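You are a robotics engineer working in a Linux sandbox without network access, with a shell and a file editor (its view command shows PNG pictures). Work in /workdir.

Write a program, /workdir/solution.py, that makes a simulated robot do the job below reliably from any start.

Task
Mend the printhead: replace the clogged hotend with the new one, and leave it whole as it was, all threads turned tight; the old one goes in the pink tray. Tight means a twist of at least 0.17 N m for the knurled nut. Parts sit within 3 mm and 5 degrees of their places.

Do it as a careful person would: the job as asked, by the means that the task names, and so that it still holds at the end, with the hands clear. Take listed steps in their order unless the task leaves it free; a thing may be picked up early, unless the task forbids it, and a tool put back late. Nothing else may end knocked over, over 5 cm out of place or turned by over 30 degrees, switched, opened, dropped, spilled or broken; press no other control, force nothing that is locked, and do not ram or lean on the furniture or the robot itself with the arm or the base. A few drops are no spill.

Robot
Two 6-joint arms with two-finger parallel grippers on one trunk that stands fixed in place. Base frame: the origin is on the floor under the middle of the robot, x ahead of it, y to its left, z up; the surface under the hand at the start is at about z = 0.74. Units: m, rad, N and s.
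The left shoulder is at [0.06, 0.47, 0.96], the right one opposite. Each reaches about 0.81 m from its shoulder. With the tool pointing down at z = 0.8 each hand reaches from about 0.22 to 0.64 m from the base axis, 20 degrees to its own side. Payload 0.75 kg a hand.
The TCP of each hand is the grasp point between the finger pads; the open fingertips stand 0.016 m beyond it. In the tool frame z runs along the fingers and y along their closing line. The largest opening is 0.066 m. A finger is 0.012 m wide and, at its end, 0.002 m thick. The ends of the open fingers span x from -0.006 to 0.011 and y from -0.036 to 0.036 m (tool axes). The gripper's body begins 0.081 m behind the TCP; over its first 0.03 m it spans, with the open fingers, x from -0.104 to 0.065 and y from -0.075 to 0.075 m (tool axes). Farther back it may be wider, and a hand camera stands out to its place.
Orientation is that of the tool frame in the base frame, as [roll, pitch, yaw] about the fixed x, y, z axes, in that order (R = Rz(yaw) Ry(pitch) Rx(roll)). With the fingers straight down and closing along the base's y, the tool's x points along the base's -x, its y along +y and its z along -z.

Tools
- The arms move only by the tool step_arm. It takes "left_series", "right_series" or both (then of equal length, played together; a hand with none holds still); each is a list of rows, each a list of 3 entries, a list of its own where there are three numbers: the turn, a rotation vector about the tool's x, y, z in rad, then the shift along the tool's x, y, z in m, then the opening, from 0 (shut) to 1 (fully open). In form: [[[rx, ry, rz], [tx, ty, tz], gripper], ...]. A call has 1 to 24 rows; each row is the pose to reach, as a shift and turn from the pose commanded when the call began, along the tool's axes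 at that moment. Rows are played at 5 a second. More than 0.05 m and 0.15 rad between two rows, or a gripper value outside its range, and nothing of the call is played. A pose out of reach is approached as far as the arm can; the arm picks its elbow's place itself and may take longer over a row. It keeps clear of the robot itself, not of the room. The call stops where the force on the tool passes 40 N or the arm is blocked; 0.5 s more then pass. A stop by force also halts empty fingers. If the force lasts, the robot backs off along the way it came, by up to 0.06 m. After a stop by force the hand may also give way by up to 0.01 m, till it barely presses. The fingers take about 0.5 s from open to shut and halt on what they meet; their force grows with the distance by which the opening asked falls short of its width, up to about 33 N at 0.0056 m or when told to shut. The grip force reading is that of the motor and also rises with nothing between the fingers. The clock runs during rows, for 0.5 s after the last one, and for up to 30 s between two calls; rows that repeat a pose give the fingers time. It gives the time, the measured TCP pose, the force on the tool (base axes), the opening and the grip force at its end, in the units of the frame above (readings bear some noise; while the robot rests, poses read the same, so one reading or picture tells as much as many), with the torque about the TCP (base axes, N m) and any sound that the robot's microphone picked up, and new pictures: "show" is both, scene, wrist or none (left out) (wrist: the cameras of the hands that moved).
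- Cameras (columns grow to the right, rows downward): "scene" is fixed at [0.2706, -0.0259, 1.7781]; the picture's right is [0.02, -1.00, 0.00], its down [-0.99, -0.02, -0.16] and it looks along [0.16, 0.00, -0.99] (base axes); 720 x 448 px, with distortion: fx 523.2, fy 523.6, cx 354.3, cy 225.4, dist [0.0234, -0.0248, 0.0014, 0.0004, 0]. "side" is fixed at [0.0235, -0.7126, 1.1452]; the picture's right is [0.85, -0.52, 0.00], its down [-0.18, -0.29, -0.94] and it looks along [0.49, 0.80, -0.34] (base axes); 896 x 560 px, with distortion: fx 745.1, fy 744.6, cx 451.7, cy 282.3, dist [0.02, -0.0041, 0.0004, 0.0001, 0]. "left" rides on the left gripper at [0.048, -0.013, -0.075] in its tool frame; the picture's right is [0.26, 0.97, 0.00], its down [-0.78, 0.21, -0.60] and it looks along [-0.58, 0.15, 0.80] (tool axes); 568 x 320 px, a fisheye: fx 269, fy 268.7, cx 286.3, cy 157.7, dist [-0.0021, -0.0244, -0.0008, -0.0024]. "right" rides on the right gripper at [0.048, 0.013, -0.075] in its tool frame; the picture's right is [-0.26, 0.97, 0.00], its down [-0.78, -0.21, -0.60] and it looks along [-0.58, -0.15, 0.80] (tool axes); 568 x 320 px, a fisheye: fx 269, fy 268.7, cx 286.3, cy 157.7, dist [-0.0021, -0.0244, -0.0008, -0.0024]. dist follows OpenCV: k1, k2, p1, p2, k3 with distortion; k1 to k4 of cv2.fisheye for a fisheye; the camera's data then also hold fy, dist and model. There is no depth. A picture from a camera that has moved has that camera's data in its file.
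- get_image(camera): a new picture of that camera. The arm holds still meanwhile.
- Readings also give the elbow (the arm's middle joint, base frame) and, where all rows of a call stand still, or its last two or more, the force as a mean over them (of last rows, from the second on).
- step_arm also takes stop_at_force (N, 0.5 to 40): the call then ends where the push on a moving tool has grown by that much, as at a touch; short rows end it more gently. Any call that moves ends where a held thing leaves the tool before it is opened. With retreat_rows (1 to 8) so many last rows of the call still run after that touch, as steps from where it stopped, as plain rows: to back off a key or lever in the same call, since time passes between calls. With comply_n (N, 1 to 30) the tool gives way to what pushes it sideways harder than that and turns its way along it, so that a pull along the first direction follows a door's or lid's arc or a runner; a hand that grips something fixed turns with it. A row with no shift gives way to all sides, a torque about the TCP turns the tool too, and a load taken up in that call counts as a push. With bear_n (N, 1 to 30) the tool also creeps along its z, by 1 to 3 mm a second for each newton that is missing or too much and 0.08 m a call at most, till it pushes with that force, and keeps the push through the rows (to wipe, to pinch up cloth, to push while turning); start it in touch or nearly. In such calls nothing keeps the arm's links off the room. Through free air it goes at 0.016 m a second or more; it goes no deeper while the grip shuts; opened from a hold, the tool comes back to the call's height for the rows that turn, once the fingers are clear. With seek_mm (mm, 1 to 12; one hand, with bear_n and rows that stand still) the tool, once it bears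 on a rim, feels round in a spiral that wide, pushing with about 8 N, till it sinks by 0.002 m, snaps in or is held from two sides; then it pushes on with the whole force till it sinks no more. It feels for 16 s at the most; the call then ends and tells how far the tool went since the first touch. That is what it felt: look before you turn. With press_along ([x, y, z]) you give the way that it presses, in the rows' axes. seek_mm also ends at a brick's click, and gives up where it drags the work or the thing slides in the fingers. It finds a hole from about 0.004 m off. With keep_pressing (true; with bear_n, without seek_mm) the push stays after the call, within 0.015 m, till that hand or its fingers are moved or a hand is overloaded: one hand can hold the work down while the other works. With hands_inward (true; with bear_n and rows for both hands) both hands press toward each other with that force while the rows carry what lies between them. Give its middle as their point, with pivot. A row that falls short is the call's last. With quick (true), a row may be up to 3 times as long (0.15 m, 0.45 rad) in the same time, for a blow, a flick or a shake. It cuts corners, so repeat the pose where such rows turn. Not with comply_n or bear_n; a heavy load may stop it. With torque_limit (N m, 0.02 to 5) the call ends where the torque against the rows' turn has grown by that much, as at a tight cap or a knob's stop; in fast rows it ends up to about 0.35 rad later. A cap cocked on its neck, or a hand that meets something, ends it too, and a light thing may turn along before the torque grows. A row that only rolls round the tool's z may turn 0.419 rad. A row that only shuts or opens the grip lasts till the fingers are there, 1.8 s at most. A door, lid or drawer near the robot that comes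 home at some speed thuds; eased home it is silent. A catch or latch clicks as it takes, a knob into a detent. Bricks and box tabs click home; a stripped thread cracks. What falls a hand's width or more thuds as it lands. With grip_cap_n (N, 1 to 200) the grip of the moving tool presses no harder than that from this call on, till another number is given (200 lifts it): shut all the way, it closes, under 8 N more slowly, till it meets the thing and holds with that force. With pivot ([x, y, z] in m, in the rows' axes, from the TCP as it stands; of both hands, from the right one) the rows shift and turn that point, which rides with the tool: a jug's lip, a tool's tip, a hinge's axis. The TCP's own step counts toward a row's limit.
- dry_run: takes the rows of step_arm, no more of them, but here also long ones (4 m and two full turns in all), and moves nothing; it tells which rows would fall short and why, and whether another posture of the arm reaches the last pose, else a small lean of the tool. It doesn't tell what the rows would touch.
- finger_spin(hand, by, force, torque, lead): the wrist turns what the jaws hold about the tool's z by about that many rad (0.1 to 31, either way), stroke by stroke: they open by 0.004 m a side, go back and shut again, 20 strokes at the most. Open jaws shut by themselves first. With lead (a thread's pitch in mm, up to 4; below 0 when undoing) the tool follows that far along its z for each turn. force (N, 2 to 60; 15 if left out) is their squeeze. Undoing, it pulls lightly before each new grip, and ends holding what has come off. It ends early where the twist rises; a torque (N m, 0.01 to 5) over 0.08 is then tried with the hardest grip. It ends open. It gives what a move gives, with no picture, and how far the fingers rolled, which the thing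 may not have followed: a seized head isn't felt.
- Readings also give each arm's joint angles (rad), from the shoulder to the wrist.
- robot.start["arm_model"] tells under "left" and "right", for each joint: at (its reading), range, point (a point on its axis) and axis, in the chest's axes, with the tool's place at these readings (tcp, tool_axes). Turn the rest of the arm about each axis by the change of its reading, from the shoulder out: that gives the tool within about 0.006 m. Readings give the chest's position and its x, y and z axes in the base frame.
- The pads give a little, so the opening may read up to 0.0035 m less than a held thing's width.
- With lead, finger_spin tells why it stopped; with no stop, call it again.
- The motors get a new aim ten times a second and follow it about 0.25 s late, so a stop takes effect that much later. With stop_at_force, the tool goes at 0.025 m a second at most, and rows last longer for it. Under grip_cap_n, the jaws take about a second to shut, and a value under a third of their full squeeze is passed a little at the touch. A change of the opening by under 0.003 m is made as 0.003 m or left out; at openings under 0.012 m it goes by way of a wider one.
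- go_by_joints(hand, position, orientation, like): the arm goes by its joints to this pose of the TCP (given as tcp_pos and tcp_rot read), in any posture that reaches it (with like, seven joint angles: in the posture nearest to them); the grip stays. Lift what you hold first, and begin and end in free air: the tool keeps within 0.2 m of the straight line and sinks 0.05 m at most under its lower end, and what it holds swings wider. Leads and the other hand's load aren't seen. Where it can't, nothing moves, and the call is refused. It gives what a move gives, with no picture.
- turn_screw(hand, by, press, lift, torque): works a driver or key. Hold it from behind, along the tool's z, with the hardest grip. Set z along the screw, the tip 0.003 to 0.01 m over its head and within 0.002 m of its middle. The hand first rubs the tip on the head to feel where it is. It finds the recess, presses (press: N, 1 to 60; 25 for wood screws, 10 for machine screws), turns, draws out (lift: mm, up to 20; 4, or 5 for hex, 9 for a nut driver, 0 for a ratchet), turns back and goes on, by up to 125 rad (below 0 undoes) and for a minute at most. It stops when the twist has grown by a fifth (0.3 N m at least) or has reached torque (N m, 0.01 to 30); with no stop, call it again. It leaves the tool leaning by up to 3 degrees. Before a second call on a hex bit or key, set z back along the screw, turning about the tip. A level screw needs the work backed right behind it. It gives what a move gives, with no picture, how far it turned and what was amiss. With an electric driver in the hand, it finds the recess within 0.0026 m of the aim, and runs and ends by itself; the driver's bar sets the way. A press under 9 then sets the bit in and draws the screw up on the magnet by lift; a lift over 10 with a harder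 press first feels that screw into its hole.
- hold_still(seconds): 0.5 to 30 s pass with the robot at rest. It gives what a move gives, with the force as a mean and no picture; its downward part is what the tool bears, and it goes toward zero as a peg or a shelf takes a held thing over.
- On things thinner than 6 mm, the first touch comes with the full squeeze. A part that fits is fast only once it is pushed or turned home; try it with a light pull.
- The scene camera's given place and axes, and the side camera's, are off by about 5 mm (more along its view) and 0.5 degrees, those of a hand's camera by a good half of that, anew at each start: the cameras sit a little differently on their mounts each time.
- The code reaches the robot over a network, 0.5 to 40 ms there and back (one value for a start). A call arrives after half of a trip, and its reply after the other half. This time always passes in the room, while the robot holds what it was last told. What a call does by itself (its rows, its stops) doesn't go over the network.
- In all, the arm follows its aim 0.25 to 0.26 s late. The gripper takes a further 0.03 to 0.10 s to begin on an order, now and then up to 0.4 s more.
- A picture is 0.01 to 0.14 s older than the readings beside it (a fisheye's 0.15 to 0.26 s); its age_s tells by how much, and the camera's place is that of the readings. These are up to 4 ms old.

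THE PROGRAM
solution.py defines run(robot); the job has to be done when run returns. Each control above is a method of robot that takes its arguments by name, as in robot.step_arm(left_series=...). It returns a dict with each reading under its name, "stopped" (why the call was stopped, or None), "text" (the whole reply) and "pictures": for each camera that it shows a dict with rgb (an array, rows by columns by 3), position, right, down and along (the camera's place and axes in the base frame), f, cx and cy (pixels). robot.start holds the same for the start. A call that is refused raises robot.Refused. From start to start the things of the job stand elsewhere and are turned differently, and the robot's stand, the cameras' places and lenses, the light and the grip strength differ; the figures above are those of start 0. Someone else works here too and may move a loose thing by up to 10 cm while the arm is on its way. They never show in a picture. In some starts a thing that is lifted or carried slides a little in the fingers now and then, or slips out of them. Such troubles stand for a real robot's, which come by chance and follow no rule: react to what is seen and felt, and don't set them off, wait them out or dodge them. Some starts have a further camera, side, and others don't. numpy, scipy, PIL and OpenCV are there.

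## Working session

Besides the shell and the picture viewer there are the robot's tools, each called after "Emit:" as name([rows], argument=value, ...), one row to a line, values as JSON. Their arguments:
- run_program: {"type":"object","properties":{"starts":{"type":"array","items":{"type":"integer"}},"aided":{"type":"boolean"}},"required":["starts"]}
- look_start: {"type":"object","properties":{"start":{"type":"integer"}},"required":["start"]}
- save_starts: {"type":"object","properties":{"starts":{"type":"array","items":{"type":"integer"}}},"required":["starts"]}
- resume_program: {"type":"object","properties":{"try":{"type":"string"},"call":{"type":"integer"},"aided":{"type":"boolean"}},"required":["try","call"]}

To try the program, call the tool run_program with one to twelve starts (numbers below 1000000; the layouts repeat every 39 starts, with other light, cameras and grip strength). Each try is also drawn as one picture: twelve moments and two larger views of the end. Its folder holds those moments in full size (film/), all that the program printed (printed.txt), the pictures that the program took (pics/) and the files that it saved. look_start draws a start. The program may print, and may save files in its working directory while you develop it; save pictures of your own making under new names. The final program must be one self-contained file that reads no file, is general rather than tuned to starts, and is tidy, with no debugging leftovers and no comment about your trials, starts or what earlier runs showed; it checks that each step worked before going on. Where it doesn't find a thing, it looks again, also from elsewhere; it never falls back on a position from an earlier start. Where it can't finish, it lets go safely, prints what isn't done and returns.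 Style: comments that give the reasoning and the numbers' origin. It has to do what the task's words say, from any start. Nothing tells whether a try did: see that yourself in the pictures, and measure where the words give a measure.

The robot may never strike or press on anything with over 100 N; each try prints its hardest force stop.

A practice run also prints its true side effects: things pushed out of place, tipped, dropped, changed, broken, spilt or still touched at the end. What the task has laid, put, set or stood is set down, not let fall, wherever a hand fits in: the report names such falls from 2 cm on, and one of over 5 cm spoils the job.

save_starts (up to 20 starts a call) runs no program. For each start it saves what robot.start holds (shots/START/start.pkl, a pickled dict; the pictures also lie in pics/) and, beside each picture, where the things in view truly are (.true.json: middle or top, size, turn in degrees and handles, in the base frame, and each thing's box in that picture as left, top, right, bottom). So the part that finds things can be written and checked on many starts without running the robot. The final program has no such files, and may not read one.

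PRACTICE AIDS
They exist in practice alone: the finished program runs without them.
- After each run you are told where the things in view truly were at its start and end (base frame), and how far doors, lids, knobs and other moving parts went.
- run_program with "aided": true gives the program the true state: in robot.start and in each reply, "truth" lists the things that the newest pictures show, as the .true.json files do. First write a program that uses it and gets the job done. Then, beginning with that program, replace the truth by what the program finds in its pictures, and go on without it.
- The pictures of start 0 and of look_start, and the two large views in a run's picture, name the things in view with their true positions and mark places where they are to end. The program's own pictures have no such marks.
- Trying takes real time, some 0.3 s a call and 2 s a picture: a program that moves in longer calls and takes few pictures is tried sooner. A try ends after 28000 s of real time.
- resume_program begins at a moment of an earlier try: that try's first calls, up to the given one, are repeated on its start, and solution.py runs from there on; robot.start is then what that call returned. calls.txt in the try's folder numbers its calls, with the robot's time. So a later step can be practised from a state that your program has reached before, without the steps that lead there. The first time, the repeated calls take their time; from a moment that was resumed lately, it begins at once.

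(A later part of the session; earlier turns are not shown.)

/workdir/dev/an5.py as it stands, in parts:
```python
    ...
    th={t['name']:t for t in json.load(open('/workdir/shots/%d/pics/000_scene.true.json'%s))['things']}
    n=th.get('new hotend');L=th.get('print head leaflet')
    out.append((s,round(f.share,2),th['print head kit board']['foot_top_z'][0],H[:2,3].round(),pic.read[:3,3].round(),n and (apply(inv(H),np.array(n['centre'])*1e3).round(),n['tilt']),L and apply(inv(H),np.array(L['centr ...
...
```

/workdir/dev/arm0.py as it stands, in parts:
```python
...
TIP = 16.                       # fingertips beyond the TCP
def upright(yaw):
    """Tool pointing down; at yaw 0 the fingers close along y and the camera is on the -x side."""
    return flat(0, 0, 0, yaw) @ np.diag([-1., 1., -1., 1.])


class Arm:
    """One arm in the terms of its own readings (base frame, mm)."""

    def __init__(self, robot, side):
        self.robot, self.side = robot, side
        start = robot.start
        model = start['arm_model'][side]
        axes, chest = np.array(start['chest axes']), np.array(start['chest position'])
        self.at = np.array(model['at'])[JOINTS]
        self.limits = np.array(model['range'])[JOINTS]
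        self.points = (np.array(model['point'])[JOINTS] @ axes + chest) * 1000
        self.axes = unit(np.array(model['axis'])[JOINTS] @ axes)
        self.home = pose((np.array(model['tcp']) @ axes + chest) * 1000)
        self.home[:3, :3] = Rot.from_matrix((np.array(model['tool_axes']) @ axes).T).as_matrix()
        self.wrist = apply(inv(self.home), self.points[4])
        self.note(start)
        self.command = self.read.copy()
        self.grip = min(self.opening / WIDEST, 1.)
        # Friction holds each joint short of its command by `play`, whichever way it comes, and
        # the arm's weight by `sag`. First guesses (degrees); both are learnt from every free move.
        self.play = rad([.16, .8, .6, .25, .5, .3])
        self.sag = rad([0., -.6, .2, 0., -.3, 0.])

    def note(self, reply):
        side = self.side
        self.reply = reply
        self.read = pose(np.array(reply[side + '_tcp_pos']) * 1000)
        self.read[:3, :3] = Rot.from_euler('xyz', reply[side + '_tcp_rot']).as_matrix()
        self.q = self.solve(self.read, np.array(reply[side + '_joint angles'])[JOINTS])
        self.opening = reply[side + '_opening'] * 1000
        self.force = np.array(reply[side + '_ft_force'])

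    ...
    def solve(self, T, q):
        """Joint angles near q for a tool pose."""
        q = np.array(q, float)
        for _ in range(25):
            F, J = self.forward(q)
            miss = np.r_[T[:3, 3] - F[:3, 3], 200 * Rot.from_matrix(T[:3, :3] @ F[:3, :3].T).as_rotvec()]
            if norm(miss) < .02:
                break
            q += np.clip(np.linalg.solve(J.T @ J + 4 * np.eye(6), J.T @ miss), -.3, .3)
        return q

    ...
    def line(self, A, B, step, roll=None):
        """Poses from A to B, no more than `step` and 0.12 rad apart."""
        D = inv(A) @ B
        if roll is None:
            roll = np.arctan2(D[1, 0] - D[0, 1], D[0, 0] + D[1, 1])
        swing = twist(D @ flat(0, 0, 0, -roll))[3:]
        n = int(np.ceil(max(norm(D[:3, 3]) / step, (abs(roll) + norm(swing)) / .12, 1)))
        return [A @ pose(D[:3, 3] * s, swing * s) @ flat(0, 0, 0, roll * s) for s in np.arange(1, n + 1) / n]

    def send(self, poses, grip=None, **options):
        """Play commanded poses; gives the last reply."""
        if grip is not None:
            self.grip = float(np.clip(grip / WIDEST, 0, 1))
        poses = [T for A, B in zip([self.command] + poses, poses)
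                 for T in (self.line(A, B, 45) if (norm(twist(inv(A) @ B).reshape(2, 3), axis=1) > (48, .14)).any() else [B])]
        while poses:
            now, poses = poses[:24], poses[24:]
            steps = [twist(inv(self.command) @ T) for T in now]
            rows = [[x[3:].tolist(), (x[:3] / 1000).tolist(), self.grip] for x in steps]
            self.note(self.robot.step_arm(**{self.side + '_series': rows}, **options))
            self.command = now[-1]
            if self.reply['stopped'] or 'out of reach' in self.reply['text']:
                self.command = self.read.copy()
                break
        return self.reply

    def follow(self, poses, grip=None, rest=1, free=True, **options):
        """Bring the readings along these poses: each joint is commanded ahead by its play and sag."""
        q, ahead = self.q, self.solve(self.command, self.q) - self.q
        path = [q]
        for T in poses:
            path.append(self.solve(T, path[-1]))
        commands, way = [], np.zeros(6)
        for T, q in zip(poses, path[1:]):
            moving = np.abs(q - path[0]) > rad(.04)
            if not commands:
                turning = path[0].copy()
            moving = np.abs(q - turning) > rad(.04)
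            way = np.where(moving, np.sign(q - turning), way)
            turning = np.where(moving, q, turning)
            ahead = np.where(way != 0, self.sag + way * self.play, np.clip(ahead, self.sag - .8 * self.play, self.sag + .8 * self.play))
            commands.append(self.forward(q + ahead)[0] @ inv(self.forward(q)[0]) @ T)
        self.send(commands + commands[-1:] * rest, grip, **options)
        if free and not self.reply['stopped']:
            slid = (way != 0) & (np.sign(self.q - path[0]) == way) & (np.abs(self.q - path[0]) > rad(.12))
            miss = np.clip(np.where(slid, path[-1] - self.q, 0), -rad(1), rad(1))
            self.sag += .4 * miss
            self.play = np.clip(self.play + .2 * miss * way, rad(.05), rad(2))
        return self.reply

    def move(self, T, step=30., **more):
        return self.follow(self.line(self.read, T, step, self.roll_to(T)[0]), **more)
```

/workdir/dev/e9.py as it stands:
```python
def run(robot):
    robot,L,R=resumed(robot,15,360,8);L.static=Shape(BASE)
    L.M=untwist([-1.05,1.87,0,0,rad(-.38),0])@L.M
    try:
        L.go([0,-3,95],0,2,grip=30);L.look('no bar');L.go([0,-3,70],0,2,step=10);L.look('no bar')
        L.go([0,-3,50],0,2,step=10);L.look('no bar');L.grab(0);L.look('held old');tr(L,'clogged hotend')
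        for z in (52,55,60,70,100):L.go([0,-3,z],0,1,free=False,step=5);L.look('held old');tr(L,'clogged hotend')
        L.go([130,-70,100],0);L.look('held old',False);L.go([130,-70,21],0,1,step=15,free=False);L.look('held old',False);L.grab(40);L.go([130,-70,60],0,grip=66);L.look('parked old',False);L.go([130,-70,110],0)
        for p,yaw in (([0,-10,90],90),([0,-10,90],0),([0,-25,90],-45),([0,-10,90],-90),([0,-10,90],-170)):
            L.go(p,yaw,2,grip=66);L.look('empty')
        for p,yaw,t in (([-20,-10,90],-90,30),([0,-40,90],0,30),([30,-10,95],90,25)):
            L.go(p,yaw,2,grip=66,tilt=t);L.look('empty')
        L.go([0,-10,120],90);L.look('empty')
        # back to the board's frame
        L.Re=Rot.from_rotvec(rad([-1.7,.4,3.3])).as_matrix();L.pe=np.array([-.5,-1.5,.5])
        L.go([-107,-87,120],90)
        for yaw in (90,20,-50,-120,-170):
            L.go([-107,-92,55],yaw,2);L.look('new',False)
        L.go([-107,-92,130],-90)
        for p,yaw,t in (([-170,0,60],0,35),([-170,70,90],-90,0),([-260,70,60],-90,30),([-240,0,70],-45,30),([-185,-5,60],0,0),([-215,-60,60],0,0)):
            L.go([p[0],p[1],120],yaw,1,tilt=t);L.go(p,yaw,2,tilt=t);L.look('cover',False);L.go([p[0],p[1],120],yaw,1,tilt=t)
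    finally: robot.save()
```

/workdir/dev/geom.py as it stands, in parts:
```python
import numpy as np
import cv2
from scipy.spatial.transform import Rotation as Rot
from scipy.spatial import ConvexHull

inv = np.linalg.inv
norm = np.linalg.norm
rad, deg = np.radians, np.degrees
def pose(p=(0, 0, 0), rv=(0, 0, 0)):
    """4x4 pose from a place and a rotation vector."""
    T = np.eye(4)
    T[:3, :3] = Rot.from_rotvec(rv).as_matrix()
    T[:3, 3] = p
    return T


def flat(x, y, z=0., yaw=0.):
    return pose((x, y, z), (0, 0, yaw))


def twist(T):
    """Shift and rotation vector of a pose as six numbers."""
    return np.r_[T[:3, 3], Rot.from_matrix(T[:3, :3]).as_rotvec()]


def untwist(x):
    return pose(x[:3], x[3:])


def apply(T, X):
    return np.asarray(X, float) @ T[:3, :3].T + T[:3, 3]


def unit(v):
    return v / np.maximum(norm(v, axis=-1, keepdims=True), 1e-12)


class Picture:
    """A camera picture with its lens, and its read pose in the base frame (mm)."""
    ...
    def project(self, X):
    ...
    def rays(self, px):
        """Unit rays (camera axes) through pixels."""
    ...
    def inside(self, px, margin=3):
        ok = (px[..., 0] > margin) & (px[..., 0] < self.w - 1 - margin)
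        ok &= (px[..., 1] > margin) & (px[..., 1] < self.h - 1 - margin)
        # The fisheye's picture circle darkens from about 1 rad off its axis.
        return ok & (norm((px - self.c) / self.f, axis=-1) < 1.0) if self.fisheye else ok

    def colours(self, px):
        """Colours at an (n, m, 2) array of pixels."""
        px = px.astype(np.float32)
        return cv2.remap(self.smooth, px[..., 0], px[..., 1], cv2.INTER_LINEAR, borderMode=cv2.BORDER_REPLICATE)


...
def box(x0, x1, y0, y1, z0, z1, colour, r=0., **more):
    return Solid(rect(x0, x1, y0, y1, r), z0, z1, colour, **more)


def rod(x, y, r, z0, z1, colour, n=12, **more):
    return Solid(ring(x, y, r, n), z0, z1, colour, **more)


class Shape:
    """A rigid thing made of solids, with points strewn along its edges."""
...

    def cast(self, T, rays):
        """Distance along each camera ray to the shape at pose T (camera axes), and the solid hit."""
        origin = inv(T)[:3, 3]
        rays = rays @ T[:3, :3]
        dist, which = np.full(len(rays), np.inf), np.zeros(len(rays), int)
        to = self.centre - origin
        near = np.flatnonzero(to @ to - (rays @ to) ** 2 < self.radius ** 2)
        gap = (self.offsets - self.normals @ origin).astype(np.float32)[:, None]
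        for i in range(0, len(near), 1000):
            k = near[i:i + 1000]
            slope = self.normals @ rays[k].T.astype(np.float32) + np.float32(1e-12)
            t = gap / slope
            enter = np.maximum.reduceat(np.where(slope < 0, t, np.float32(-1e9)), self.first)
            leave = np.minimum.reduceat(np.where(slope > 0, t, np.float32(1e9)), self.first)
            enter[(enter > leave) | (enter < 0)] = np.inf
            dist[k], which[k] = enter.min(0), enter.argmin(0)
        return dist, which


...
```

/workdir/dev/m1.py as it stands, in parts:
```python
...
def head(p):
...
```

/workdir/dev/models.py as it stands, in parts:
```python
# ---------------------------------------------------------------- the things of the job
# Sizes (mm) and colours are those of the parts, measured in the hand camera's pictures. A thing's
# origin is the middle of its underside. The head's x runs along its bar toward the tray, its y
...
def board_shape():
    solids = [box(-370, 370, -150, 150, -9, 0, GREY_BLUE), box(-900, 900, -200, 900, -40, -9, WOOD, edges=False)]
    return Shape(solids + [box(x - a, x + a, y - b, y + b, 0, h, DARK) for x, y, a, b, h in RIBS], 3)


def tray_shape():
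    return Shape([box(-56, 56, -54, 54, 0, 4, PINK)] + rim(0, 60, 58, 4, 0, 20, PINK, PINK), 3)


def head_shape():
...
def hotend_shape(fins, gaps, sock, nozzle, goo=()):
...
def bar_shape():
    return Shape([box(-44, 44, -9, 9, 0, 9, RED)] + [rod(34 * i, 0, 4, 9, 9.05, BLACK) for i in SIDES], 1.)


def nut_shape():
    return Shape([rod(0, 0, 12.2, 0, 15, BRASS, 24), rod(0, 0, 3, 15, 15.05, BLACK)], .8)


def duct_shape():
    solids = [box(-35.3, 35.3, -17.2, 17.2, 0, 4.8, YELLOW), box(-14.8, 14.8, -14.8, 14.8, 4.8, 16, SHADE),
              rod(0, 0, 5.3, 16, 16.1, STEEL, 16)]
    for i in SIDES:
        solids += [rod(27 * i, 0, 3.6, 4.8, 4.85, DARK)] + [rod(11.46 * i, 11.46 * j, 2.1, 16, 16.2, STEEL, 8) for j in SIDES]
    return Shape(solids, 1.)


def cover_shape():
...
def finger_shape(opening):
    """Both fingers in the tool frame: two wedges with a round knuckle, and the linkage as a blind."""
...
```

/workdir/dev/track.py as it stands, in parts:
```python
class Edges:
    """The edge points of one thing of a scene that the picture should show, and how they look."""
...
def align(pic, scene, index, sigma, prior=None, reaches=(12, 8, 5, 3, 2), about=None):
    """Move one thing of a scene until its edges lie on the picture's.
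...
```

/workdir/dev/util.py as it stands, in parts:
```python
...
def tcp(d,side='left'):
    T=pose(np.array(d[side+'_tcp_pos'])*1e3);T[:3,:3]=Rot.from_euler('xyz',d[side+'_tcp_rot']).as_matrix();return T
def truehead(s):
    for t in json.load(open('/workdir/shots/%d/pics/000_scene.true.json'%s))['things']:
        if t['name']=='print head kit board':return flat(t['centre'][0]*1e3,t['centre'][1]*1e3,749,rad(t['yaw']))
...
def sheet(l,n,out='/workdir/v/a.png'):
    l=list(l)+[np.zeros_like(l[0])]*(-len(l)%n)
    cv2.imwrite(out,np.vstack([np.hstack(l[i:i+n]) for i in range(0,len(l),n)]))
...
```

```bash
cd /workdir; python3 - <<'E'
s=open('dev/geom.py').read()
s=s.replace("import numpy as np\nimport cv2\nfrom scipy.spatial.transform import Rotation as Rot\nfrom scipy.spatial import ConvexHull\n","from functools import lru_cache\nfrom itertools import product\n\nimport cv2\nimport numpy as np\nfrom scipy.spatial.transform import Rotation as Rot\n")
s=s.replace('''def unit(v):''','''def yaw_of(T):
    return np.arctan2(T[1, 0] - T[0, 1], T[0, 0] + T[1, 1])


def tilt_of(T):
    return np.arccos(np.clip(T[2, 2], -1, 1))


def raised(T, height):
    return pose((0, 0, height)) @ T


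def unit(v):''')
s=s.replace('''    def cast(self, T, rays):
        """Distance along''','''    def distance(self, X):
        """About how far each point (shape's frame) lies outside the shape; below 0 inside."""
        return np.maximum.reduceat(X @ self.normals.T - self.offsets, self.first, axis=1).min(1)

    def cast(self, T, rays):
        """Distance along''')
open('dev/geom.py','w').write(s)
E
cat > dev/arm.py <<'E'


# ---------------------------------------------------------------- the arms

JOINTS = [0, 1, 3, 4, 5, 6]     # the third reading is of a joint that this arm doesn't have
WIDEST = 66.                    # largest opening
REACH = 582.                    # shoulder to wrist; the straight arm spans 606, and is sluggish near that
STIFFNESS = np.array([200, 200, 200, 45, 45, 10.])     # N m / rad, from the joints' lag under load


def upright(yaw):
    """Tool pointing down; at yaw 0 the fingers close along y and the camera is on the -x side."""
    return flat(0, 0, 0, yaw) @ np.diag([-1., 1., -1., 1.])


class Arm:
    """One arm in the terms of its own readings (base frame, mm)."""

    def __init__(self, robot, side):
        self.robot, self.side = robot, side
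        start = robot.start
        model = start['arm_model'][side]
        axes, chest = np.array(start['chest axes']), np.array(start['chest position'])
        self.at = np.array(model['at'])[JOINTS]
        self.limits = np.array(model['range'])[JOINTS]
        self.points = (np.array(model['point'])[JOINTS] @ axes + chest) * 1000
        self.axes = unit(np.array(model['axis'])[JOINTS] @ axes)
        self.home = pose((np.array(model['tcp']) @ axes + chest) * 1000)
        self.home[:3, :3] = Rot.from_matrix((np.array(model['tool_axes']) @ axes).T).as_matrix()
        self.shoulder, self.wrist = self.points[1], apply(inv(self.home), self.points[4])
        self.note(start)
        self.command = self.read.copy()
        self.grip = min(self.opening / WIDEST, 1.)
        # Friction holds each joint short of its command by `play`, whichever way it comes, and
        # the arm's weight by `sag`. First guesses (degrees); both are learnt from every free move.
        self.play = rad([.12, .75, .4, .15, .25, .2])
        self.sag = rad([.05, -.5, .25, 0., -.2, .1])

    def note(self, reply):
        side = self.side
        self.reply = reply
        self.read = pose(np.array(reply[side + '_tcp_pos']) * 1000)
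        self.read[:3, :3] = Rot.from_euler('xyz', reply[side + '_tcp_rot']).as_matrix()
        self.q = self.solve(self.read, np.array(reply[side + '_joint angles'])[JOINTS])
        self.opening = reply[side + '_opening'] * 1000

    def forward(self, q):
        """Tool pose at these joint angles, and its Jacobian (turns count as at a lever of 200 mm)."""
        T, axes, points = np.eye(4), [], []
        turns = Rot.from_rotvec(self.axes * (q - self.at)[:, None]).as_matrix()
        for axis, point, R in zip(self.axes, self.points, turns):
            axes.append(T[:3, :3] @ axis)
            points.append(apply(T, point))
            E = np.eye(4)
            E[:3, :3], E[:3, 3] = R, point - R @ point
            T = T @ E
        T = T @ self.home
        return T, np.hstack([np.cross(axes, T[:3, 3] - points), np.array(axes) * 200]).T

    def solve(self, T, q):
        """Joint angles near q for a tool pose."""
        q = np.array(q, float)
        for _ in range(25):
            F, J = self.forward(q)
            miss = np.r_[T[:3, 3] - F[:3, 3], 200 * Rot.from_matrix(T[:3, :3] @ F[:3, :3].T).as_rotvec()]
            if norm(miss) < .02:
                break
            q += np.clip(np.linalg.solve(J.T @ J + 4 * np.eye(6), J.T @ miss), -.3, .3)
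        return q

    def roll_to(self, T):
        """The turn about the tool's z that leads to T within the last joint's range, and the joints then."""
        roll = yaw_of(inv(self.read) @ T)
        q = self.solve(T @ flat(0, 0, 0, -roll), self.q)
        # The last joint's axis points against the tool's z.
        end = (q[5] - roll + np.pi) % (2 * np.pi) - np.pi
        return q[5] - end, np.r_[q[:5], end]

    @staticmethod
    def line(A, B, step, roll=None):
        """Poses from A to B, no more than `step` and 0.12 rad apart."""
        D = inv(A) @ B
        roll = yaw_of(D) if roll is None else roll
        swing = twist(D @ flat(0, 0, 0, -roll))[3:]
        n = int(np.ceil(max(norm(D[:3, 3]) / step, (abs(roll) + norm(swing)) / .12, 1)))
        return [A @ pose(D[:3, 3] * s, swing * s) @ flat(0, 0, 0, roll * s) for s in np.arange(1, n + 1) / n]

    def play_rows(self, rows, **options):
        """One call, with rows of turn and shift from the commanded pose; tells whether all were played."""
        series = [[x[3:].tolist(), (x[:3] / 1000).tolist(), self.grip] for x in rows]
        self.note(self.robot.step_arm(**{self.side + '_series': series}, **options))
        done = not self.reply['stopped'] and 'out of reach' not in self.reply['text']
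        self.command = self.command @ untwist(rows[-1]) if done else self.read.copy()
        return done

    def send(self, poses, opening=None):
        """Play commanded poses, with long steps divided."""
        if opening is not None:
            self.grip = float(np.clip(opening / WIDEST, 0, 1))
        poses = [T for A, B in zip([self.command] + poses, poses)
                 for T in (self.line(A, B, 45) if (norm(twist(inv(A) @ B).reshape(2, 3), axis=1) > (48, .14)).any() else [B])]
        return all(self.play_rows([twist(inv(self.command) @ T) for T in poses[i:i + 24]]) for i in range(0, len(poses), 24))

    def lead(self):
        """How far each joint's command is ahead of its reading."""
        return self.solve(self.command, self.q) - self.q

    def led(self, q, lead, T):
        """The command that lies `lead` ahead of the pose T, whose joint angles are q."""
        return self.forward(q + lead)[0] @ inv(self.forward(q)[0]) @ T

    def follow(self, poses, opening=None, free=True):
        """Bring the readings along these poses: each joint is commanded ahead by its play and sag."""
        start = q = last = self.q
        lead, way, commands = self.lead(), np.zeros(6), []
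        for T in poses:
            q = self.solve(T, q)
            moving = np.abs(q - last) > rad(.04)
            way, last = np.where(moving, np.sign(q - last), way), np.where(moving, q, last)
            lead = np.where(way != 0, self.sag + way * self.play, np.clip(lead, self.sag - .8 * self.play, self.sag + .8 * self.play))
            commands.append(self.led(q, lead, T))
        done = self.send(commands + commands[-1:], opening)
        if free and done:
            slid = (way != 0) & (way * (self.q - start) > rad(.3))
            miss = np.clip(np.where(slid, q - self.q, 0), -rad(1), rad(1))
            self.sag += .3 * miss
            self.play = np.clip(self.play + .15 * miss * way, rad(.05), rad(2))
        return done

    def nudge(self, miss, lever, weights):
        """One small correction of the point at `lever` from the TCP (base axes).

        The joints stick and then slip by some 0.2 degrees, so each one that is moved adds an
        error of its own: take the set of joints that promises the least error in all.
        """
        J = self.forward(self.q)[1]
        J[:3] += np.cross(J[3:].T, lever).T / 200
        J, miss = J * weights[:, None], miss * np.repeat([1, 200], 3) * weights

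        def outcome(used):
            change = np.linalg.lstsq(J * used, miss, rcond=1e-3)[0] * used
            return np.sum((J @ change - miss) ** 2) + np.sum((rad(.06) * J * used) ** 2) + 500 * change @ change, change
        change = min((outcome(np.array(used)) for used in product((0, 1), repeat=6) if any(used)), key=lambda o: o[0])[1]
        way, lead = np.sign(change), self.lead()
        fresh = change + self.sag + way * self.play
        # A joint that has had this command already, and stuck, is urged a little harder.
        urged = way * np.maximum(way * fresh, way * lead + rad(.08))
        rest = np.clip(lead, self.sag - .7 * self.play, self.sag + .7 * self.play)
        return self.send([self.led(self.q, np.where(way != 0, urged, rest), self.read)])

    def push(self, force, at):
        """Lead the joints so far that the point `at` of the tool pushes with this force (N, base axes)."""
        T, J = self.forward(self.q)
        lever = T[:3, :3] @ np.asarray(at, float) / 1000
        bend = J.T @ np.r_[np.asarray(force) / 1000, np.cross(lever, force) / 200] / STIFFNESS
        command = self.led(self.q, bend + self.sag + self.play * np.clip(bend / rad(.5), -1, 1), self.read)
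        return self.send(self.line(self.command, command, 5) + [command])

    def roll(self, angle, step=rad(22), **options):
        """Turn the last joint alone; a row that only rolls may be up to 24 degrees long."""
        left = abs(angle)
        while left > 1e-6:
            now = min(left, 23 * step)
            n = int(np.ceil(now / step - 1e-6))
            rows = [np.array([0, 0, 0, 0, 0, np.sign(angle) * now * min(i, n) / n]) for i in range(1, n + 2)]
            if not self.play_rows(rows, **options):
                return False
            left -= now
        return True
E
cat > dev/world.py <<'E'


# ---------------------------------------------------------------- what is where

class Trouble(Exception):
    """A step didn't work out; it may be tried again."""


class Thing:
    """A rigid thing. It lies on the board, or rides with its holder: a hand, or the head."""

    def __init__(self, name, shape, seat=None):
        self.name, self.shape, self.seat = name, shape, seat
        self.holder, self.local = None, None
        self.low, self.high = shape.corners.min(0), shape.corners.max(0)

    @property
    def T(self):
        return self.local if self.holder is None else self.holder.T @ self.local

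    @T.setter
    def T(self, T):
        self.local = T if self.holder is None else inv(self.holder.T) @ T

    def hand_to(self, holder):
        T = self.T
        self.holder = holder
        self.T = T

    def corners(self, T=None):
        return apply(self.T if T is None else T, np.array(list(product(*zip(self.low, self.high)))))


class Eye:
    """A camera whose true pose is its read pose and an error, which its pictures reveal."""

    def __init__(self, robot, name, read, doubt):
        self.robot, self.name, self.read = robot, name, read
        self.mount = np.eye(4)
        self.shift, self.turn = np.zeros(3), np.eye(3)
        self.cov = np.diag(np.repeat(doubt, 3) ** 2)
        self.last = read.copy()
        self.gain = np.ones(3)

    @property
    def T(self):
        T = pose(self.read[:3, 3] + self.shift)
        T[:3, :3] = self.turn @ self.read[:3, :3]
        return T

    @property
    def camera(self):
        return self.T @ self.mount

    def as_read(self, T):
        R = pose(T[:3, 3] - self.shift)
        R[:3, :3] = self.turn.T @ T[:3, :3]
        return R

    def correct(self, error):
        self.shift = self.shift + error[:3]
        self.turn = Rot.from_rotvec(error[3:]).as_matrix() @ self.turn

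    def picture(self):
        # The error of a hand's readings drifts with its posture, by a few mm and about a degree
        # over the board, and a little with the load on its joints.
        way, angle = norm(twist(inv(self.last) @ self.read).reshape(2, 3), axis=1)
        self.cov = self.cov + np.diag(np.repeat([.5 + .015 * way + .7 * angle, .005 + 6e-5 * way + .004 * angle], 3) ** 2)
        self.last = self.read.copy()
        return Picture(self.robot.get_image(camera=self.name)['pictures'][self.name])


class Hand(Arm, Eye):
    """An arm with its camera, moved in the terms of what the cameras see."""

    def __init__(self, robot, side):
        Arm.__init__(self, robot, side)
        Eye.__init__(self, robot, side, self.read, (8., .07))
        self.load = None
        self.find_mount(Picture(robot.start['pictures'][side]))

    def find_mount(self, pic):
        """The camera sits up to some 9 mm off its given place: the fingers in its picture tell where."""
        T = inv(pic.read) @ self.read
        backdrop = Shape([box(-900, 900, -900, 900, 200, 210, STEEL, edges=False)])
        fingers = finger_shape(round(self.opening, 1))
        edges = Edges(pic, [(fingers, T), (backdrop, T)], 0, 100)
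        shifts = np.mgrid[-5:5.1, -5:5.1, -10.5:11:1.5].reshape(3, -1).T
        px = pic.project(apply(T, edges.X)[None] + shifts[:, None])
        out = 3 * np.sign(edges.after - edges.before)[:, :1] * edges.across
        contrast = np.clip((pic.colours(px + out) - pic.colours(px - out)).mean(2), 0, 50).mean(1)
        first = pose(shifts[contrast.argmax()]) @ T
        fit = align(pic, [(fingers, first), (backdrop, T)], 0, np.repeat([2., .003], 3), reaches=(6, 4, 3, 2, 2), about=inv(T))
        self.mount = inv(fit.T if fit.share > .4 else T)

    def stretch(self, T):
        return norm(apply(self.as_read(T), self.wrist) - self.shoulder)

    def strain(self, T):
        """0 for a pose that the arm takes with ease, 1 at the limit of its reach or of a joint."""
        if self.stretch(T) > 604:
            return 2. + (self.stretch(T) - 604) / 20
        q = self.roll_to(self.as_read(T))[1]
        room = np.minimum(q - self.limits[:, 0], self.limits[:, 1] - q).min()
        return max(0., (self.stretch(T) - REACH) / 20, 1 - (room - rad(4)) / rad(12))

    def check(self, done):
        if self.load is not None and self.opening < self.width - 4:
            self.load.hand_to(None)
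            name, self.load = self.load.name, None
            raise Trouble('the %s slipped out of the fingers' % name)
        if not done:
            raise Trouble('the %s arm was stopped (%s)' % (self.side, self.reply['stopped'] or 'out of reach'))

    def go(self, T, opening=None, step=30., free=True):
        goal = self.as_read(T)
        self.check(self.follow(self.line(self.read, goal, step, self.roll_to(goal)[0]), opening, free))

    def miss(self, T, at=(0, 0, TIP)):
        """What the tool's point `at` lacks to where T puts it, and the turn that is lacking (base axes)."""
        return np.r_[apply(T, at) - apply(self.T, at), Rot.from_matrix(T[:3, :3] @ self.T[:3, :3].T).as_rotvec()]

    def settle(self, T, within, at=(0, 0, TIP), height=1.5, tries=8):
        """Creep till the point `at` is so many mm from its aim, sideways and in height."""
        weights = np.array([1, 1, within / height, .2, .2, .25])
        for _ in range(tries):
            miss = self.miss(T, at)
            if norm(miss * np.repeat([1, 200], 3) * weights) < 1.3 * within and norm(miss[:2]) < within:
                return True
            self.check(self.nudge(miss, self.read[:3, :3] @ np.asarray(at, float), weights))
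        return False

    def set_fingers(self, opening):
        self.check(self.send([self.command], opening))

    def take(self, thing, width):
        self.set_fingers(0)
        # The pads give, so the opening may read up to 3.5 mm less than the width.
        if not width - 4 < self.opening < width + 2.5:
            raise Trouble('the fingers closed to %.0f mm on the %s' % (self.opening, thing.name))
        self.load, self.width = thing, self.opening
        thing.hand_to(self)

    def release(self, opening, holder=None):
        if self.load is not None:
            self.load.hand_to(holder)
        self.load = None
        self.set_fingers(opening)


def lying(shift, turn):
    """Doubt in the pose of a thing that lies flat."""
    return np.array([shift, shift, 0, 0, 0, turn])


def loose(shift, turn):
    return np.repeat([shift, turn], 3)


class World:
    """The things of the job, kept up to date by fitting their shapes to the pictures."""

    def __init__(self, robot):
        self.left, self.right = Hand(robot, 'left'), Hand(robot, 'right')
        self.overhead = Eye(robot, 'scene', Picture(robot.start['pictures']['scene']).read, (6., .01))
        self.board, self.tray = Thing('board', board_shape()), Thing('tray', tray_shape())
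        self.head = Thing('printhead', head_shape())
        self.cover = Thing('cover', cover_shape(), flat(0, 0, 29))
        self.duct = Thing('fan duct', duct_shape(), flat(0, -43, 44))
        self.nuts = [Thing(name, nut_shape(), flat(34 * i, 0, 53)) for name, i in zip(('left nut', 'right nut'), SIDES)]
        self.bar = Thing('clamp bar', bar_shape(), flat(0, 0, 44))
        goo = [rod(1, -34, 4.5, 14.4, 14.6, GOO, edges=False)]
        self.old = Thing('clogged hotend', hotend_shape(SOOT, CHAR, SOOT, SOOT, goo), flat(0, 0, 28))
        self.new = Thing('new hotend', hotend_shape(SILVER, DARK, BLUE, BRASS), flat(0, 0, 28))
        self.parts = [self.cover, self.duct, *self.nuts, self.bar, self.old]
        for part in self.parts:
            part.holder, part.local = self.head, part.seat
        self.things = [self.board, self.tray, self.head, self.new] + self.parts

    def placed(self):
        return [t for t in self.things if t.local is not None and (t.holder is not self.head or self.head.local is not None)]

    def scene(self, eye, things):
        view = inv(eye.camera)
        hands = [(finger_shape(round(h.opening, 1)), view @ h.T) for h in (self.left, self.right)]
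        return [(t.shape, view @ t.T) for t in things] + hands

    def picture(self, eye):
        """A new picture, with its brightness and colour cast evened out on the bare board."""
        pic = eye.picture()
        if self.board.local is not None:
            px = np.mgrid[10:pic.w:12, 10:pic.h:12].reshape(2, -1).T
            px = px[pic.inside(px)]
            bare = (cast(self.scene(eye, self.placed()), pic.rays(px))[1] == GREY_BLUE).all(1)
            seen = pic.colours(px[None])[0][bare]
            seen = seen[(norm(unit(seen + 1) - unit(np.array(GREY_BLUE)), axis=1) < .09) & (seen[:, 1] > 85)]
            if len(seen) > 25:
                eye.gain = GREY_BLUE / np.median(seen, 0)
        pic.smooth *= eye.gain.astype(np.float32)
        return pic

    def fit(self, eye, pic, thing, doubt):
        """Fit a thing to a picture. Gives the fit, and how to share its news between camera and thing."""
        middle = pose(apply(thing.T, thing.shape.centre))
        lever = np.eye(6) * (thing.holder is not eye)
        lever[:3, 3:] = np.cross(lever[:3, :3], eye.T[:3, 3] - middle[:3, 3])
        cov = lever @ eye.cov @ lever.T + np.diag(doubt ** 2)
        px = 3 * np.sqrt(cov[0, 0] + cov[1, 1]) * pic.f[0] / norm(middle[:3, 3] - eye.camera[:3, 3])
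        others = [t for t in self.placed() if t is not thing]
        fit = align(pic, self.scene(eye, [thing] + others), 0, cov, about=inv(thing.T) @ middle,
                    reaches=[r for r in (18, 12, 8) if r < px] + [5, 3, 2, 2])
        fit.gain = eye.cov @ lever.T @ inv(cov)
        fit.news = twist(inv(middle) @ eye.camera @ fit.T @ inv(thing.T) @ middle)
        fit.learnt = cov - fit.cov
        return fit

    @staticmethod
    def accept(eye, thing, fit, doubt):
        eye.correct(-fit.gain @ fit.news)
        eye.cov = eye.cov - fit.gain @ fit.learnt @ fit.gain.T
        middle = pose(apply(thing.T, thing.shape.centre))
        change = twist(inv(middle) @ eye.camera @ fit.T @ inv(thing.T) @ middle)
        thing.T = middle @ untwist(change * (doubt > 0)) @ inv(middle) @ thing.T

    def observe(self, eye, pic, thing, doubt, share=.4, count=25):
        """Update a thing and the camera from a picture, if enough of the thing's edges are there."""
        fit = self.fit(eye, pic, thing, doubt)
        seen = fit.share >= share and fit.count >= count
        if seen:
            self.accept(eye, thing, fit, doubt)
        return seen

    def guesses(self, eye, pic, thing, rest, near, radius, floor=0., most=3):
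        """Likely poses of a thing in its rest pose `rest`, by its colours as seen from above."""
        riders = [t for t in self.things if t.holder is thing]
        model = [(thing.shape, rest)] + [(t.shape, rest @ t.local) for t in riders]
        middle = apply(rest, thing.shape.centre)
        cell = max(1., thing.shape.radius / 30)
        n = int(thing.shape.radius / cell) + 5
        above = pose((middle[0], middle[1], 1500), (np.pi, 0, 0))
        grid = np.mgrid[-n:n + 1, -n:n + 1].T.reshape(-1, 2) * (cell, -cell)
        depth, colour, _ = cast([(s, inv(above) @ T) for s, T in model], unit(np.c_[grid, np.full(len(grid), 1500.)]))
        solid = np.isfinite(depth).reshape(2 * n + 1, -1).astype(np.uint8)
        masks = {c: (colour == c).all(1).reshape(solid.shape) for c in set(map(tuple, colour[np.isfinite(depth)]))}
        masks = {c: m for c, m in masks.items() if m.sum() > .06 * solid.sum()}
        masks[GREY_BLUE] = cv2.dilate(solid, np.ones((9, 9))) > cv2.dilate(solid, np.ones((3, 3)))

        # The picture, drawn on the plane of the thing's top.
        m = int(radius / cell) + n
        xy = np.mgrid[-m:m + 1, -m:m + 1].T * cell + near[:2]
        level = BOARD_TOP + floor + 1500 - np.median(depth[np.isfinite(depth)])
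        X = apply(inv(eye.camera), np.dstack([xy, np.full(xy.shape[:2], level)]))
        px = pic.project(X)
        seen = np.sqrt(pic.colours(px) + 10)
        known = [t for t in self.placed() if t is not thing and t is not self.board and t not in riders]
        coarse = X[::3, ::3]
        taken = np.isfinite(cast(self.scene(eye, known), unit(coarse.reshape(-1, 3)))[0]).reshape(coarse.shape[:2])
        blind = np.kron(taken, np.ones((3, 3)))[:len(X), :len(X)].astype(bool) | ~pic.inside(px)
        costs = {}
        for c in masks:
            want = np.sqrt(np.array(c) + 10.)
            light = np.clip(seen @ want / (want @ want), .85, 1.2)
            costs[c] = np.where(blind, .7, np.minimum(norm(seen - light[..., None] * want, axis=2) / 2.5, 1)).astype(np.float32)
        yaws = np.arange(0, 360, 10)
        cost = np.zeros((len(yaws),) + xy.shape[:2], np.float32)
        for i, yaw in enumerate(yaws):
            turn = cv2.getRotationMatrix2D((n, n), -float(yaw), 1)
            for c, mask in masks.items():
                kernel = cv2.warpAffine(mask.astype(np.float32), turn, mask.shape)
                cost[i] += cv2.filter2D(costs[c], -1, kernel / kernel.sum()) / len(masks)
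        cost[:, norm(xy - near[:2], axis=2) > radius] = 9
        found = []
        for _ in range(most):
            i, row, column = np.unravel_index(cost.argmin(), cost.shape)
            found.append(flat(*xy[row, column], BOARD_TOP + floor, rad(yaws[i])) @ flat(*-middle[:2]) @ rest)
            found[-1] = (found[-1], cost[i, row, column])
            cost[np.ix_(np.arange(i - 3, i + 4) % len(yaws), *(np.abs(np.arange(len(xy)) - k) < n / 2 for k in (row, column)))] = 9
        return found
E
cat > dev/t2.py <<'E'
import sys,pickle,json,glob,time
for f in ('geom','track','arm','models','world'):
    if f=='arm':TIP=16.
    exec(open('/workdir/dev/%s.py'%f).read())
exec('def loadlog'+open('/workdir/dev/util.py').read().split('def loadlog')[1].split('from scipy.optimize')[0])
np.set_printoptions(precision=2,suppress=True,linewidth=200)
class Fake:
    def __init__(s,n):s.start=pickle.load(open('/workdir/shots/%d/start.pkl'%n,'rb'));s.true=json.load(open('/workdir/shots/%d/pics/000_scene.true.json'%n))['things']
    def get_image(s,camera):return s.start
E
cat > dev/t3.py <<'E'
exec(open('/workdir/dev/t2.py').read())
for s in range(39):
    t0=time.time();r=Fake(s);W=World(r);H=truehead(s);t1=time.time();eye=W.overhead
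    pic=W.picture(eye);g=W.guesses(eye,pic,W.head,np.eye(4),np.array([450,100]),350)
    print(s,'%.1f %.1f'%(t1-t0,time.time()-t1),[(twist(inv(H)@T)[[0,1,5]]*[1,1,57.3],round(float(c),2)) for T,c in g],end=' ')
    W.head.T=g[0][0];W.board.T=g[0][0];pic=W.picture(eye)
    f=W.fit(eye,pic,W.board,lying(15,.1));W.accept(eye,W.board,f,lying(15,.1));print('board %.2f'%f.share,twist(inv(H)@W.board.T)[[0,1,5]]*[1,1,57.3],end=' ')
    f=W.fit(eye,pic,W.head,lying(8,.1));W.accept(eye,W.head,f,lying(15,.1));print('head %.2f'%f.share,twist(inv(H)@W.head.T)[[0,1,5]]*[1,1,57.3])
E
python3 dev/t3.py
```

```text
0 0.1 0.5 [(array([ 9.5 , 15.16,  1.  ]), 0.25), (array([-99.05,  44.09, -29.  ]), 0.4), (array([-76.41,  19.82, 171.01]), 0.42)] board 0.79 [ 1.04 15.78  0.12] head 0.87 [ 5.19 14.7   0.12]
1 0.1 0.4 [(array([-5.03, 10.64, -4.  ]), 0.32), (array([-224.1 , -310.49,  126.01]), 0.42), (array([-215.12, -316.3 ,   86.01]), 0.44)] board 0.81 [10.23 -0.1   0.63] head 0.74 [3.21 4.05 0.37]
2 0.1 0.4 [(array([11.46, 17.43,  1.  ]), 0.36), (array([-88.74,  -1.93,  91.01]), 0.43), (array([-126.28,  -31.58,  171.01]), 0.45)] board 0.77 [ 6.54 -3.56 -0.08] head 0.79 [ 8.92  5.38 -0.22]
3 0.1 0.4 [(array([-8.38, 19.62, -0.  ]), 0.34), (array([-174.2 ,   63.54,  180.01]), 0.41), (array([-112.67,   13.31,   90.01]), 0.41)] board 0.81 [-0.37  3.61  0.15] head 0.78 [-3.59 10.8   0.2 ]
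4 0.1 0.4 [(array([-8.55,  5.39,  1.  ]), 0.27), (array([-133.52,  304.82,   11.  ]), 0.41), (array([-120.37,  294.9 ,  -89.01]), 0.41)] board 0.82 [-8.7  -9.16  0.03] head 0.80 [-8.   -2.11 -0.04]
5 0.1 0.5 [(array([-3.76, 11.43,  3.  ]), 0.34), (array([ -39.81, -308.76, -177.01]), 0.42), (array([ -82.71, -353.2 ,   53.  ]), 0.42)] board 0.80 [-6.28  6.11  0.06] head 0.81 [-5.44  7.31  0.03]
6 0.1 0.5 [(array([-1.5 , 24.41, -1.  ]), 0.41), (array([-131.69,  -60.05, -121.01]), 0.45), (array([-110.83,  -43.2 ,   99.01]), 0.45)] board 0.64 [ 6.49  7.05 -0.27] head 0.70 [ 2.22 13.1  -0.18]
7 0.1 0.5 [(array([ 7.02, 16.95,  2.  ]), 0.36), (array([-95.8 ,  20.98,  -8.  ]), 0.44), (array([-102.31,   42.82,   72.01]), 0.46)] board 0.67 [-1.63  3.26 -0.04] head 0.86 [ 2.74  9.1  -0.1 ]
8 0.1 0.5 [(array([ 7.15,  8.03, -1.  ]), 0.34), (array([-80.27, 300.09,  19.  ]), 0.45), (array([ 22.05, 376.68,  69.01]), 0.46)] board 0.70 [ 9.6  -9.23 -0.47] head 0.79 [ 8.03 -2.32 -0.63]
9 0.1 0.5 [(array([-18.73,  12.35,  -2.  ]), 0.36), (array([-213.95,  -54.96,  138.01]), 0.43), (array([-109.12,   15.5 ,   -2.  ]), 0.44)] board 0.75 [-5.11 -5.16  0.58] head 0.73 [-10.15   1.49   0.66]
10 0.1 0.5 [(array([ 1.78, 12.88,  1.  ]), 0.33), (array([ -30.1 , -352.12,   41.  ]), 0.41), (array([ -41.88, -346.79, -109.01]), 0.41)] board 0.81 [-1.7  -0.06  0.2 ] head 0.80 [-0.    4.62  0.01]
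11 0.1 0.4 [(array([ 97.6 ,  -1.22, -90.01]), 0.4), (array([-6.69, -9.99, -0.  ]), 0.41), (array([-103.81,   -3.84,  170.01]), 0.42)] board 0.09 [ 95.9    6.78 -91.45] head 0.11 [ 96.59   2.83 -84.07]
12 0.1 0.4 [(array([ 2.78,  9.34, -1.  ]), 0.31), (array([101.75,  15.23,   9.  ]), 0.46), (array([-62.87,  -7.69,  29.  ]), 0.46)] board 0.72 [12.37 -2.97  0.77] head 0.80 [8.12 2.56 0.75]
13 0.1 0.5 [(array([ 1.83, 19.03,  1.  ]), 0.46), (array([-94.61,  -0.27,  91.01]), 0.47), (array([-168.13,  -31.71,  -89.01]), 0.48)] board 0.79 [0.43 1.15 0.55] head 0.80 [0.91 7.76 0.25]
14 0.1 0.5 [(array([-4.53, 10.39,  3.  ]), 0.31), (array([-68.84, 301.37,   3.  ]), 0.43), (array([ 8.51,  0.98, 93.01]), 0.43)] board 0.75 [-8.36 -1.3   0.39] head 0.84 [-5.61  4.17  0.47]
15 0.1 0.5 [(array([-5.47,  3.71, -1.  ]), 0.28), (array([-103.44,    5.42,   -1.  ]), 0.4), (array([-92.16,   3.91, 179.01]), 0.41)] board 0.88 [ 4.13 -2.68 -0.05] head 0.78 [ 0.03 -0.55 -0.18]
16 0.1 0.5 [(array([-1.35, 23.79, -3.  ]), 0.41), (array([-98.68, -56.67,  87.01]), 0.45), (array([-96.1 ,  32.61, -13.  ]), 0.45)] board 0.77 [11.02  7.73 -0.08] head 0.75 [ 5.43 13.08 -0.25]
17 0.1 0.5 [(array([-7.66,  5.52, -1.  ]), 0.33), (array([-37.33, 315.48, -81.01]), 0.38), (array([-53.3 , 315.69,  19.  ]), 0.4)] board 0.80 [ 1.37 -2.14 -0.1 ] head 0.73 [-3.47  0.93 -0.26]
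18 0.1 0.5 [(array([-2.13, 11.7 , -2.  ]), 0.27), (array([-40.23, 299.7 ,   8.  ]), 0.41), (array([-12.91, 317.89,  78.01]), 0.42)] board 0.75 [5.22 9.49 0.18] head 0.79 [ 3.21 10.33  0.11]
19 0.1 0.5 [(array([-9.55, -4.2 , -3.  ]), 0.26), (array([-111.16,    1.13,   -3.  ]), 0.38), (array([92.26, -5.76, -3.  ]), 0.42)] board 0.79 [ 6.04 -5.77  0.05] head 0.88 [-0.47 -4.38 -0.29]
20 0.1 0.5 [(array([-3.93, 14.92, -3.  ]), 0.38), (array([136.03, -40.18, 137.01]), 0.44), (array([-112.56,  -59.46,  107.01]), 0.45)] board 0.74 [ 5.83 -5.71 -0.34] head 0.77 [ 1.67  3.09 -0.34]
21 0.1 0.5 [(array([106.43,  -3.99, -90.01]), 0.45), (array([ 2.14,  9.85, -0.  ]), 0.46), (array([100.13,   4.78, 180.01]), 0.46)] board 0.12 [111.11 -11.81 -86.58] head 0.15 [103.69   3.55 -75.38]
22 0.1 0.5 [(array([-1.01, 16.39, -0.  ]), 0.29), (array([  24.5 ,  357.95, -170.01]), 0.44), (array([-47.46, 300.27, -90.01]), 0.44)] board 0.67 [0.62 4.8  0.68] head 0.83 [-0.69  9.15  0.47]
23 0.1 0.5 [(array([-1.92,  9.07, -0.  ]), 0.26), (array([ -92.36, -233.42,  180.01]), 0.4), (array([ 98.6 ,  -1.  , -90.01]), 0.41)] board 0.80 [5.45 6.14 0.18] head 0.83 [1.42 6.59 0.13]
24 0.1 0.4 [(array([-12.93,  18.77,   1.  ]), 0.33), (array([-77.93,  -0.54,  31.  ]), 0.45), (array([ 39.79, 287.38,  11.  ]), 0.45)] board 0.76 [-8.22  1.59  0.79] head 0.79 [-10.63   7.75   0.51]
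25 0.1 0.5 [(array([-5.86, 12.46, -0.  ]), 0.34), (array([ 94.66,  -1.38, -90.01]), 0.43), (array([-223.88,   37.57,   60.  ]), 0.44)] board 0.72 [-1.85 -0.7  -0.49] head 0.80 [-3.23  4.67 -0.56]
26 0.1 0.5 [(array([ 2.67,  1.53, -2.  ]), 0.35), (array([-94.64, -12.7 ,  88.01]), 0.44), (array([-63.39, -18.12,  28.  ]), 0.44)] board 0.75 [ 7.28 -6.43 -0.17] head 0.82 [ 5.33 -3.64 -0.4 ]
27 0.1 0.5 [(array([-1.84, 12.69, -0.  ]), 0.34), (array([-106.13,   -1.15,   90.01]), 0.41), (array([ 94.91,  -1.15, -90.01]), 0.41)] board 0.85 [ 0.47 -1.19  0.03] head 0.83 [-0.67  4.45  0.08]
28 0.1 0.5 [(array([-0.9 ,  9.32, -1.  ]), 0.36), (array([106.65,  26.59,  19.  ]), 0.46), (array([132.57,  66.03,  59.  ]), 0.49)] board 0.74 [ 2.25 -1.52  0.43] head 0.80 [1.02 2.94 0.36]
29 0.1 0.5 [(array([-6.53, 12.96,  1.  ]), 0.34), (array([-105.5 ,   18.85,   -9.  ]), 0.41), (array([-103.1 ,    1.2 ,   91.01]), 0.41)] board 0.81 [-3.85 -3.15  0.49] head 0.75 [-4.73  3.56  0.24]
30 0.1 0.4 [(array([ 3.3 , 19.22, -0.  ]), 0.34), (array([-70.36,   4.45,  20.  ]), 0.43), (array([-85.92,   9.15,  90.01]), 0.43)] board 0.86 [-2.63 16.52 -0.01] head 0.47 [-1.29 17.43  0.03]
31 0.1 0.4 [(array([-18.22,  19.17,  -1.  ]), 0.34), (array([-155.08,  -47.59,  179.01]), 0.45), (array([ 11.08, 352.74, 169.01]), 0.46)] board 0.71 [-3.89 -3.69  0.34] head 0.71 [-10.47   5.02   0.47]
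32 0.1 0.4 [(array([ 1.28, 23.26,  1.  ]), 0.32), (array([-92.09,  24.01, 171.01]), 0.44), (array([-201.45,  -23.05, -179.01]), 0.45)] board 0.79 [-4.89  2.06 -0.4 ] head 0.80 [-1.27 11.06 -0.48]
33 0.1 0.4 [(array([-12.55,  25.92,  -7.  ]), 0.3), (array([-102.13,   23.61, -177.01]), 0.42), (array([-110.79,   28.32,   -7.  ]), 0.43)] board 0.70 [12.37  6.03 -0.72] head 0.56 [ 1.35 15.76 -0.89]
34 0.1 0.4 [(array([-16.98,   6.51,   3.  ]), 0.3), (array([-15.22,  -3.49,  93.01]), 0.43), (array([-114.76,    0.08, -177.01]), 0.44)] board 0.71 [-11.34  -6.9    1.21] head 0.78 [-13.55  -1.79   1.12]
35 0.1 0.4 [(array([-4.57, 20.31,  1.  ]), 0.28), (array([-107.37,   29.9 ,   -9.  ]), 0.41), (array([-104.84,    4.72,   91.01]), 0.42)] board 0.74 [-1.82  1.27 -0.07] head 0.82 [-3.19  8.87 -0.12]
36 0.1 0.5 [(array([-19.88,  -3.04,   1.  ]), 0.36), (array([78.09, -1.33,  1.  ]), 0.42), (array([-114.08,   -4.69,    1.  ]), 0.42)] board 0.83 [-2.09 -3.38  0.33] head 0.88 [-11.87  -2.33   0.08]
37 0.1 0.5 [(array([-11.93,   6.11,  -2.  ]), 0.32), (array([ 88.31,  -3.7 , -92.01]), 0.42), (array([90.77,  6.37,  8.  ]), 0.43)] board 0.73 [-5.65 -1.76 -0.21] head 0.64 [-7.25  1.67 -0.35]
38 0.1 0.5 [(array([-3.06, 16.41,  1.  ]), 0.44), (array([112.53,  22.56, -79.01]), 0.45), (array([-118.15,  -17.42,  101.01]), 0.46)] board 0.63 [2.34 4.78 0.06] head 0.82 [-0.7   9.38  0.04]
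```

```bash
cd /workdir; cat > dev/t4.py <<'E'
exec(open('/workdir/dev/t2.py').read())
from collections import defaultdict
acc=defaultdict(list);ims=[]
for s in range(39):
    r=Fake(s);W=World(r);H=truehead(s);eye=W.overhead
    W.board.T=H.copy();pic=W.picture(eye)
    d=lying(100,.3);d0=lying(12,.02)
    f=W.fit(eye,pic,W.board,d0);W.accept(eye,W.board,f,d0);eye.cov*=0;eye.cov+=np.eye(6)*1e-8;W.head.T=W.board.T
    for t in r.true:
        if t['name']=='new hotend':W.new.T=W.board.T@inv(H)@flat(*(np.array(t['centre'])*1e3-[0,0,8]),rad(t['yaw']))@flat(0,18)
    W.tray.T=W.board.T@flat(270,-80)
    px=np.mgrid[0:720,0:448].reshape(2,-1).T;X=pic.project(apply(inv(eye.camera),W.board.corners()));px=px[(px>X.min(0)).all(1)&(px<X.max(0)).all(1)]
    _,col,idx=cast(W.scene(eye,W.placed()),pic.rays(px));seen=pic.smooth[px[:,1],px[:,0]]
    for c in (GREEN,WHITE,DARK,YELLOW,ZINC,BLUE,SILVER,PINK,GREY_BLUE,SHADE):
        k=(col==c).all(1)
        if k.sum()>10:acc[c].append(np.median(seen[k],0))
    if s in(6,11,13,21,38,16):
        c=pic.project(apply(inv(eye.camera),W.head.T[:3,3])).astype(int);ims.append(cv2.resize(np.clip(pic.smooth,0,255).astype(np.uint8)[c[1]-80:c[1]+80,c[0]-150:c[0]+80,::-1],None,fx=2,fy=2))
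for c,v in acc.items():print(c,np.median(v,0),np.percentile(v,[15,85],0).ravel())
sheet(ims,3)
E
python3 dev/t4.py
```

```text
(50, 105, 70) [56.56 88.68 70.92] [53.03 82.75 67.37 61.28 93.53 74.52]
(195, 197, 188) [194.01 194.43 193.66] [179.91 183.57 178.54 203.94 206.92 205.57]
(70, 70, 75) [62.52 66.26 62.7 ] [53.56 56.77 52.96 76.14 77.53 73.96]
(175, 140, 35) [135.14 113.88  53.89] [120.54 100.08  42.41 150.23 128.03  64.26]
(125, 125, 130) [139.51 141.84 144.46] [127.77 129.63 131.22 159.95 164.89 168.85]
(35, 95, 190) [ 64.88 109.93 160.65] [ 57.55  92.93 117.85  73.07 120.51 176.4 ]
(170, 170, 170) [116.12 121.11 123.9 ] [ 96.31 101.33 104.62 127.16 132.43 137.13]
(205, 135, 170) [186.48 142.21 161.05] [ 68.27  68.87  68.84 200.27 153.54 173.45]
(138, 150, 155) [133.29 144.4  148.49] [130.23 141.02 145.15 136.56 148.42 152.91]
(45, 45, 47) [58.64 59.41 59.02] [53.75 53.87 52.72 63.63 64.37 64.53]
```

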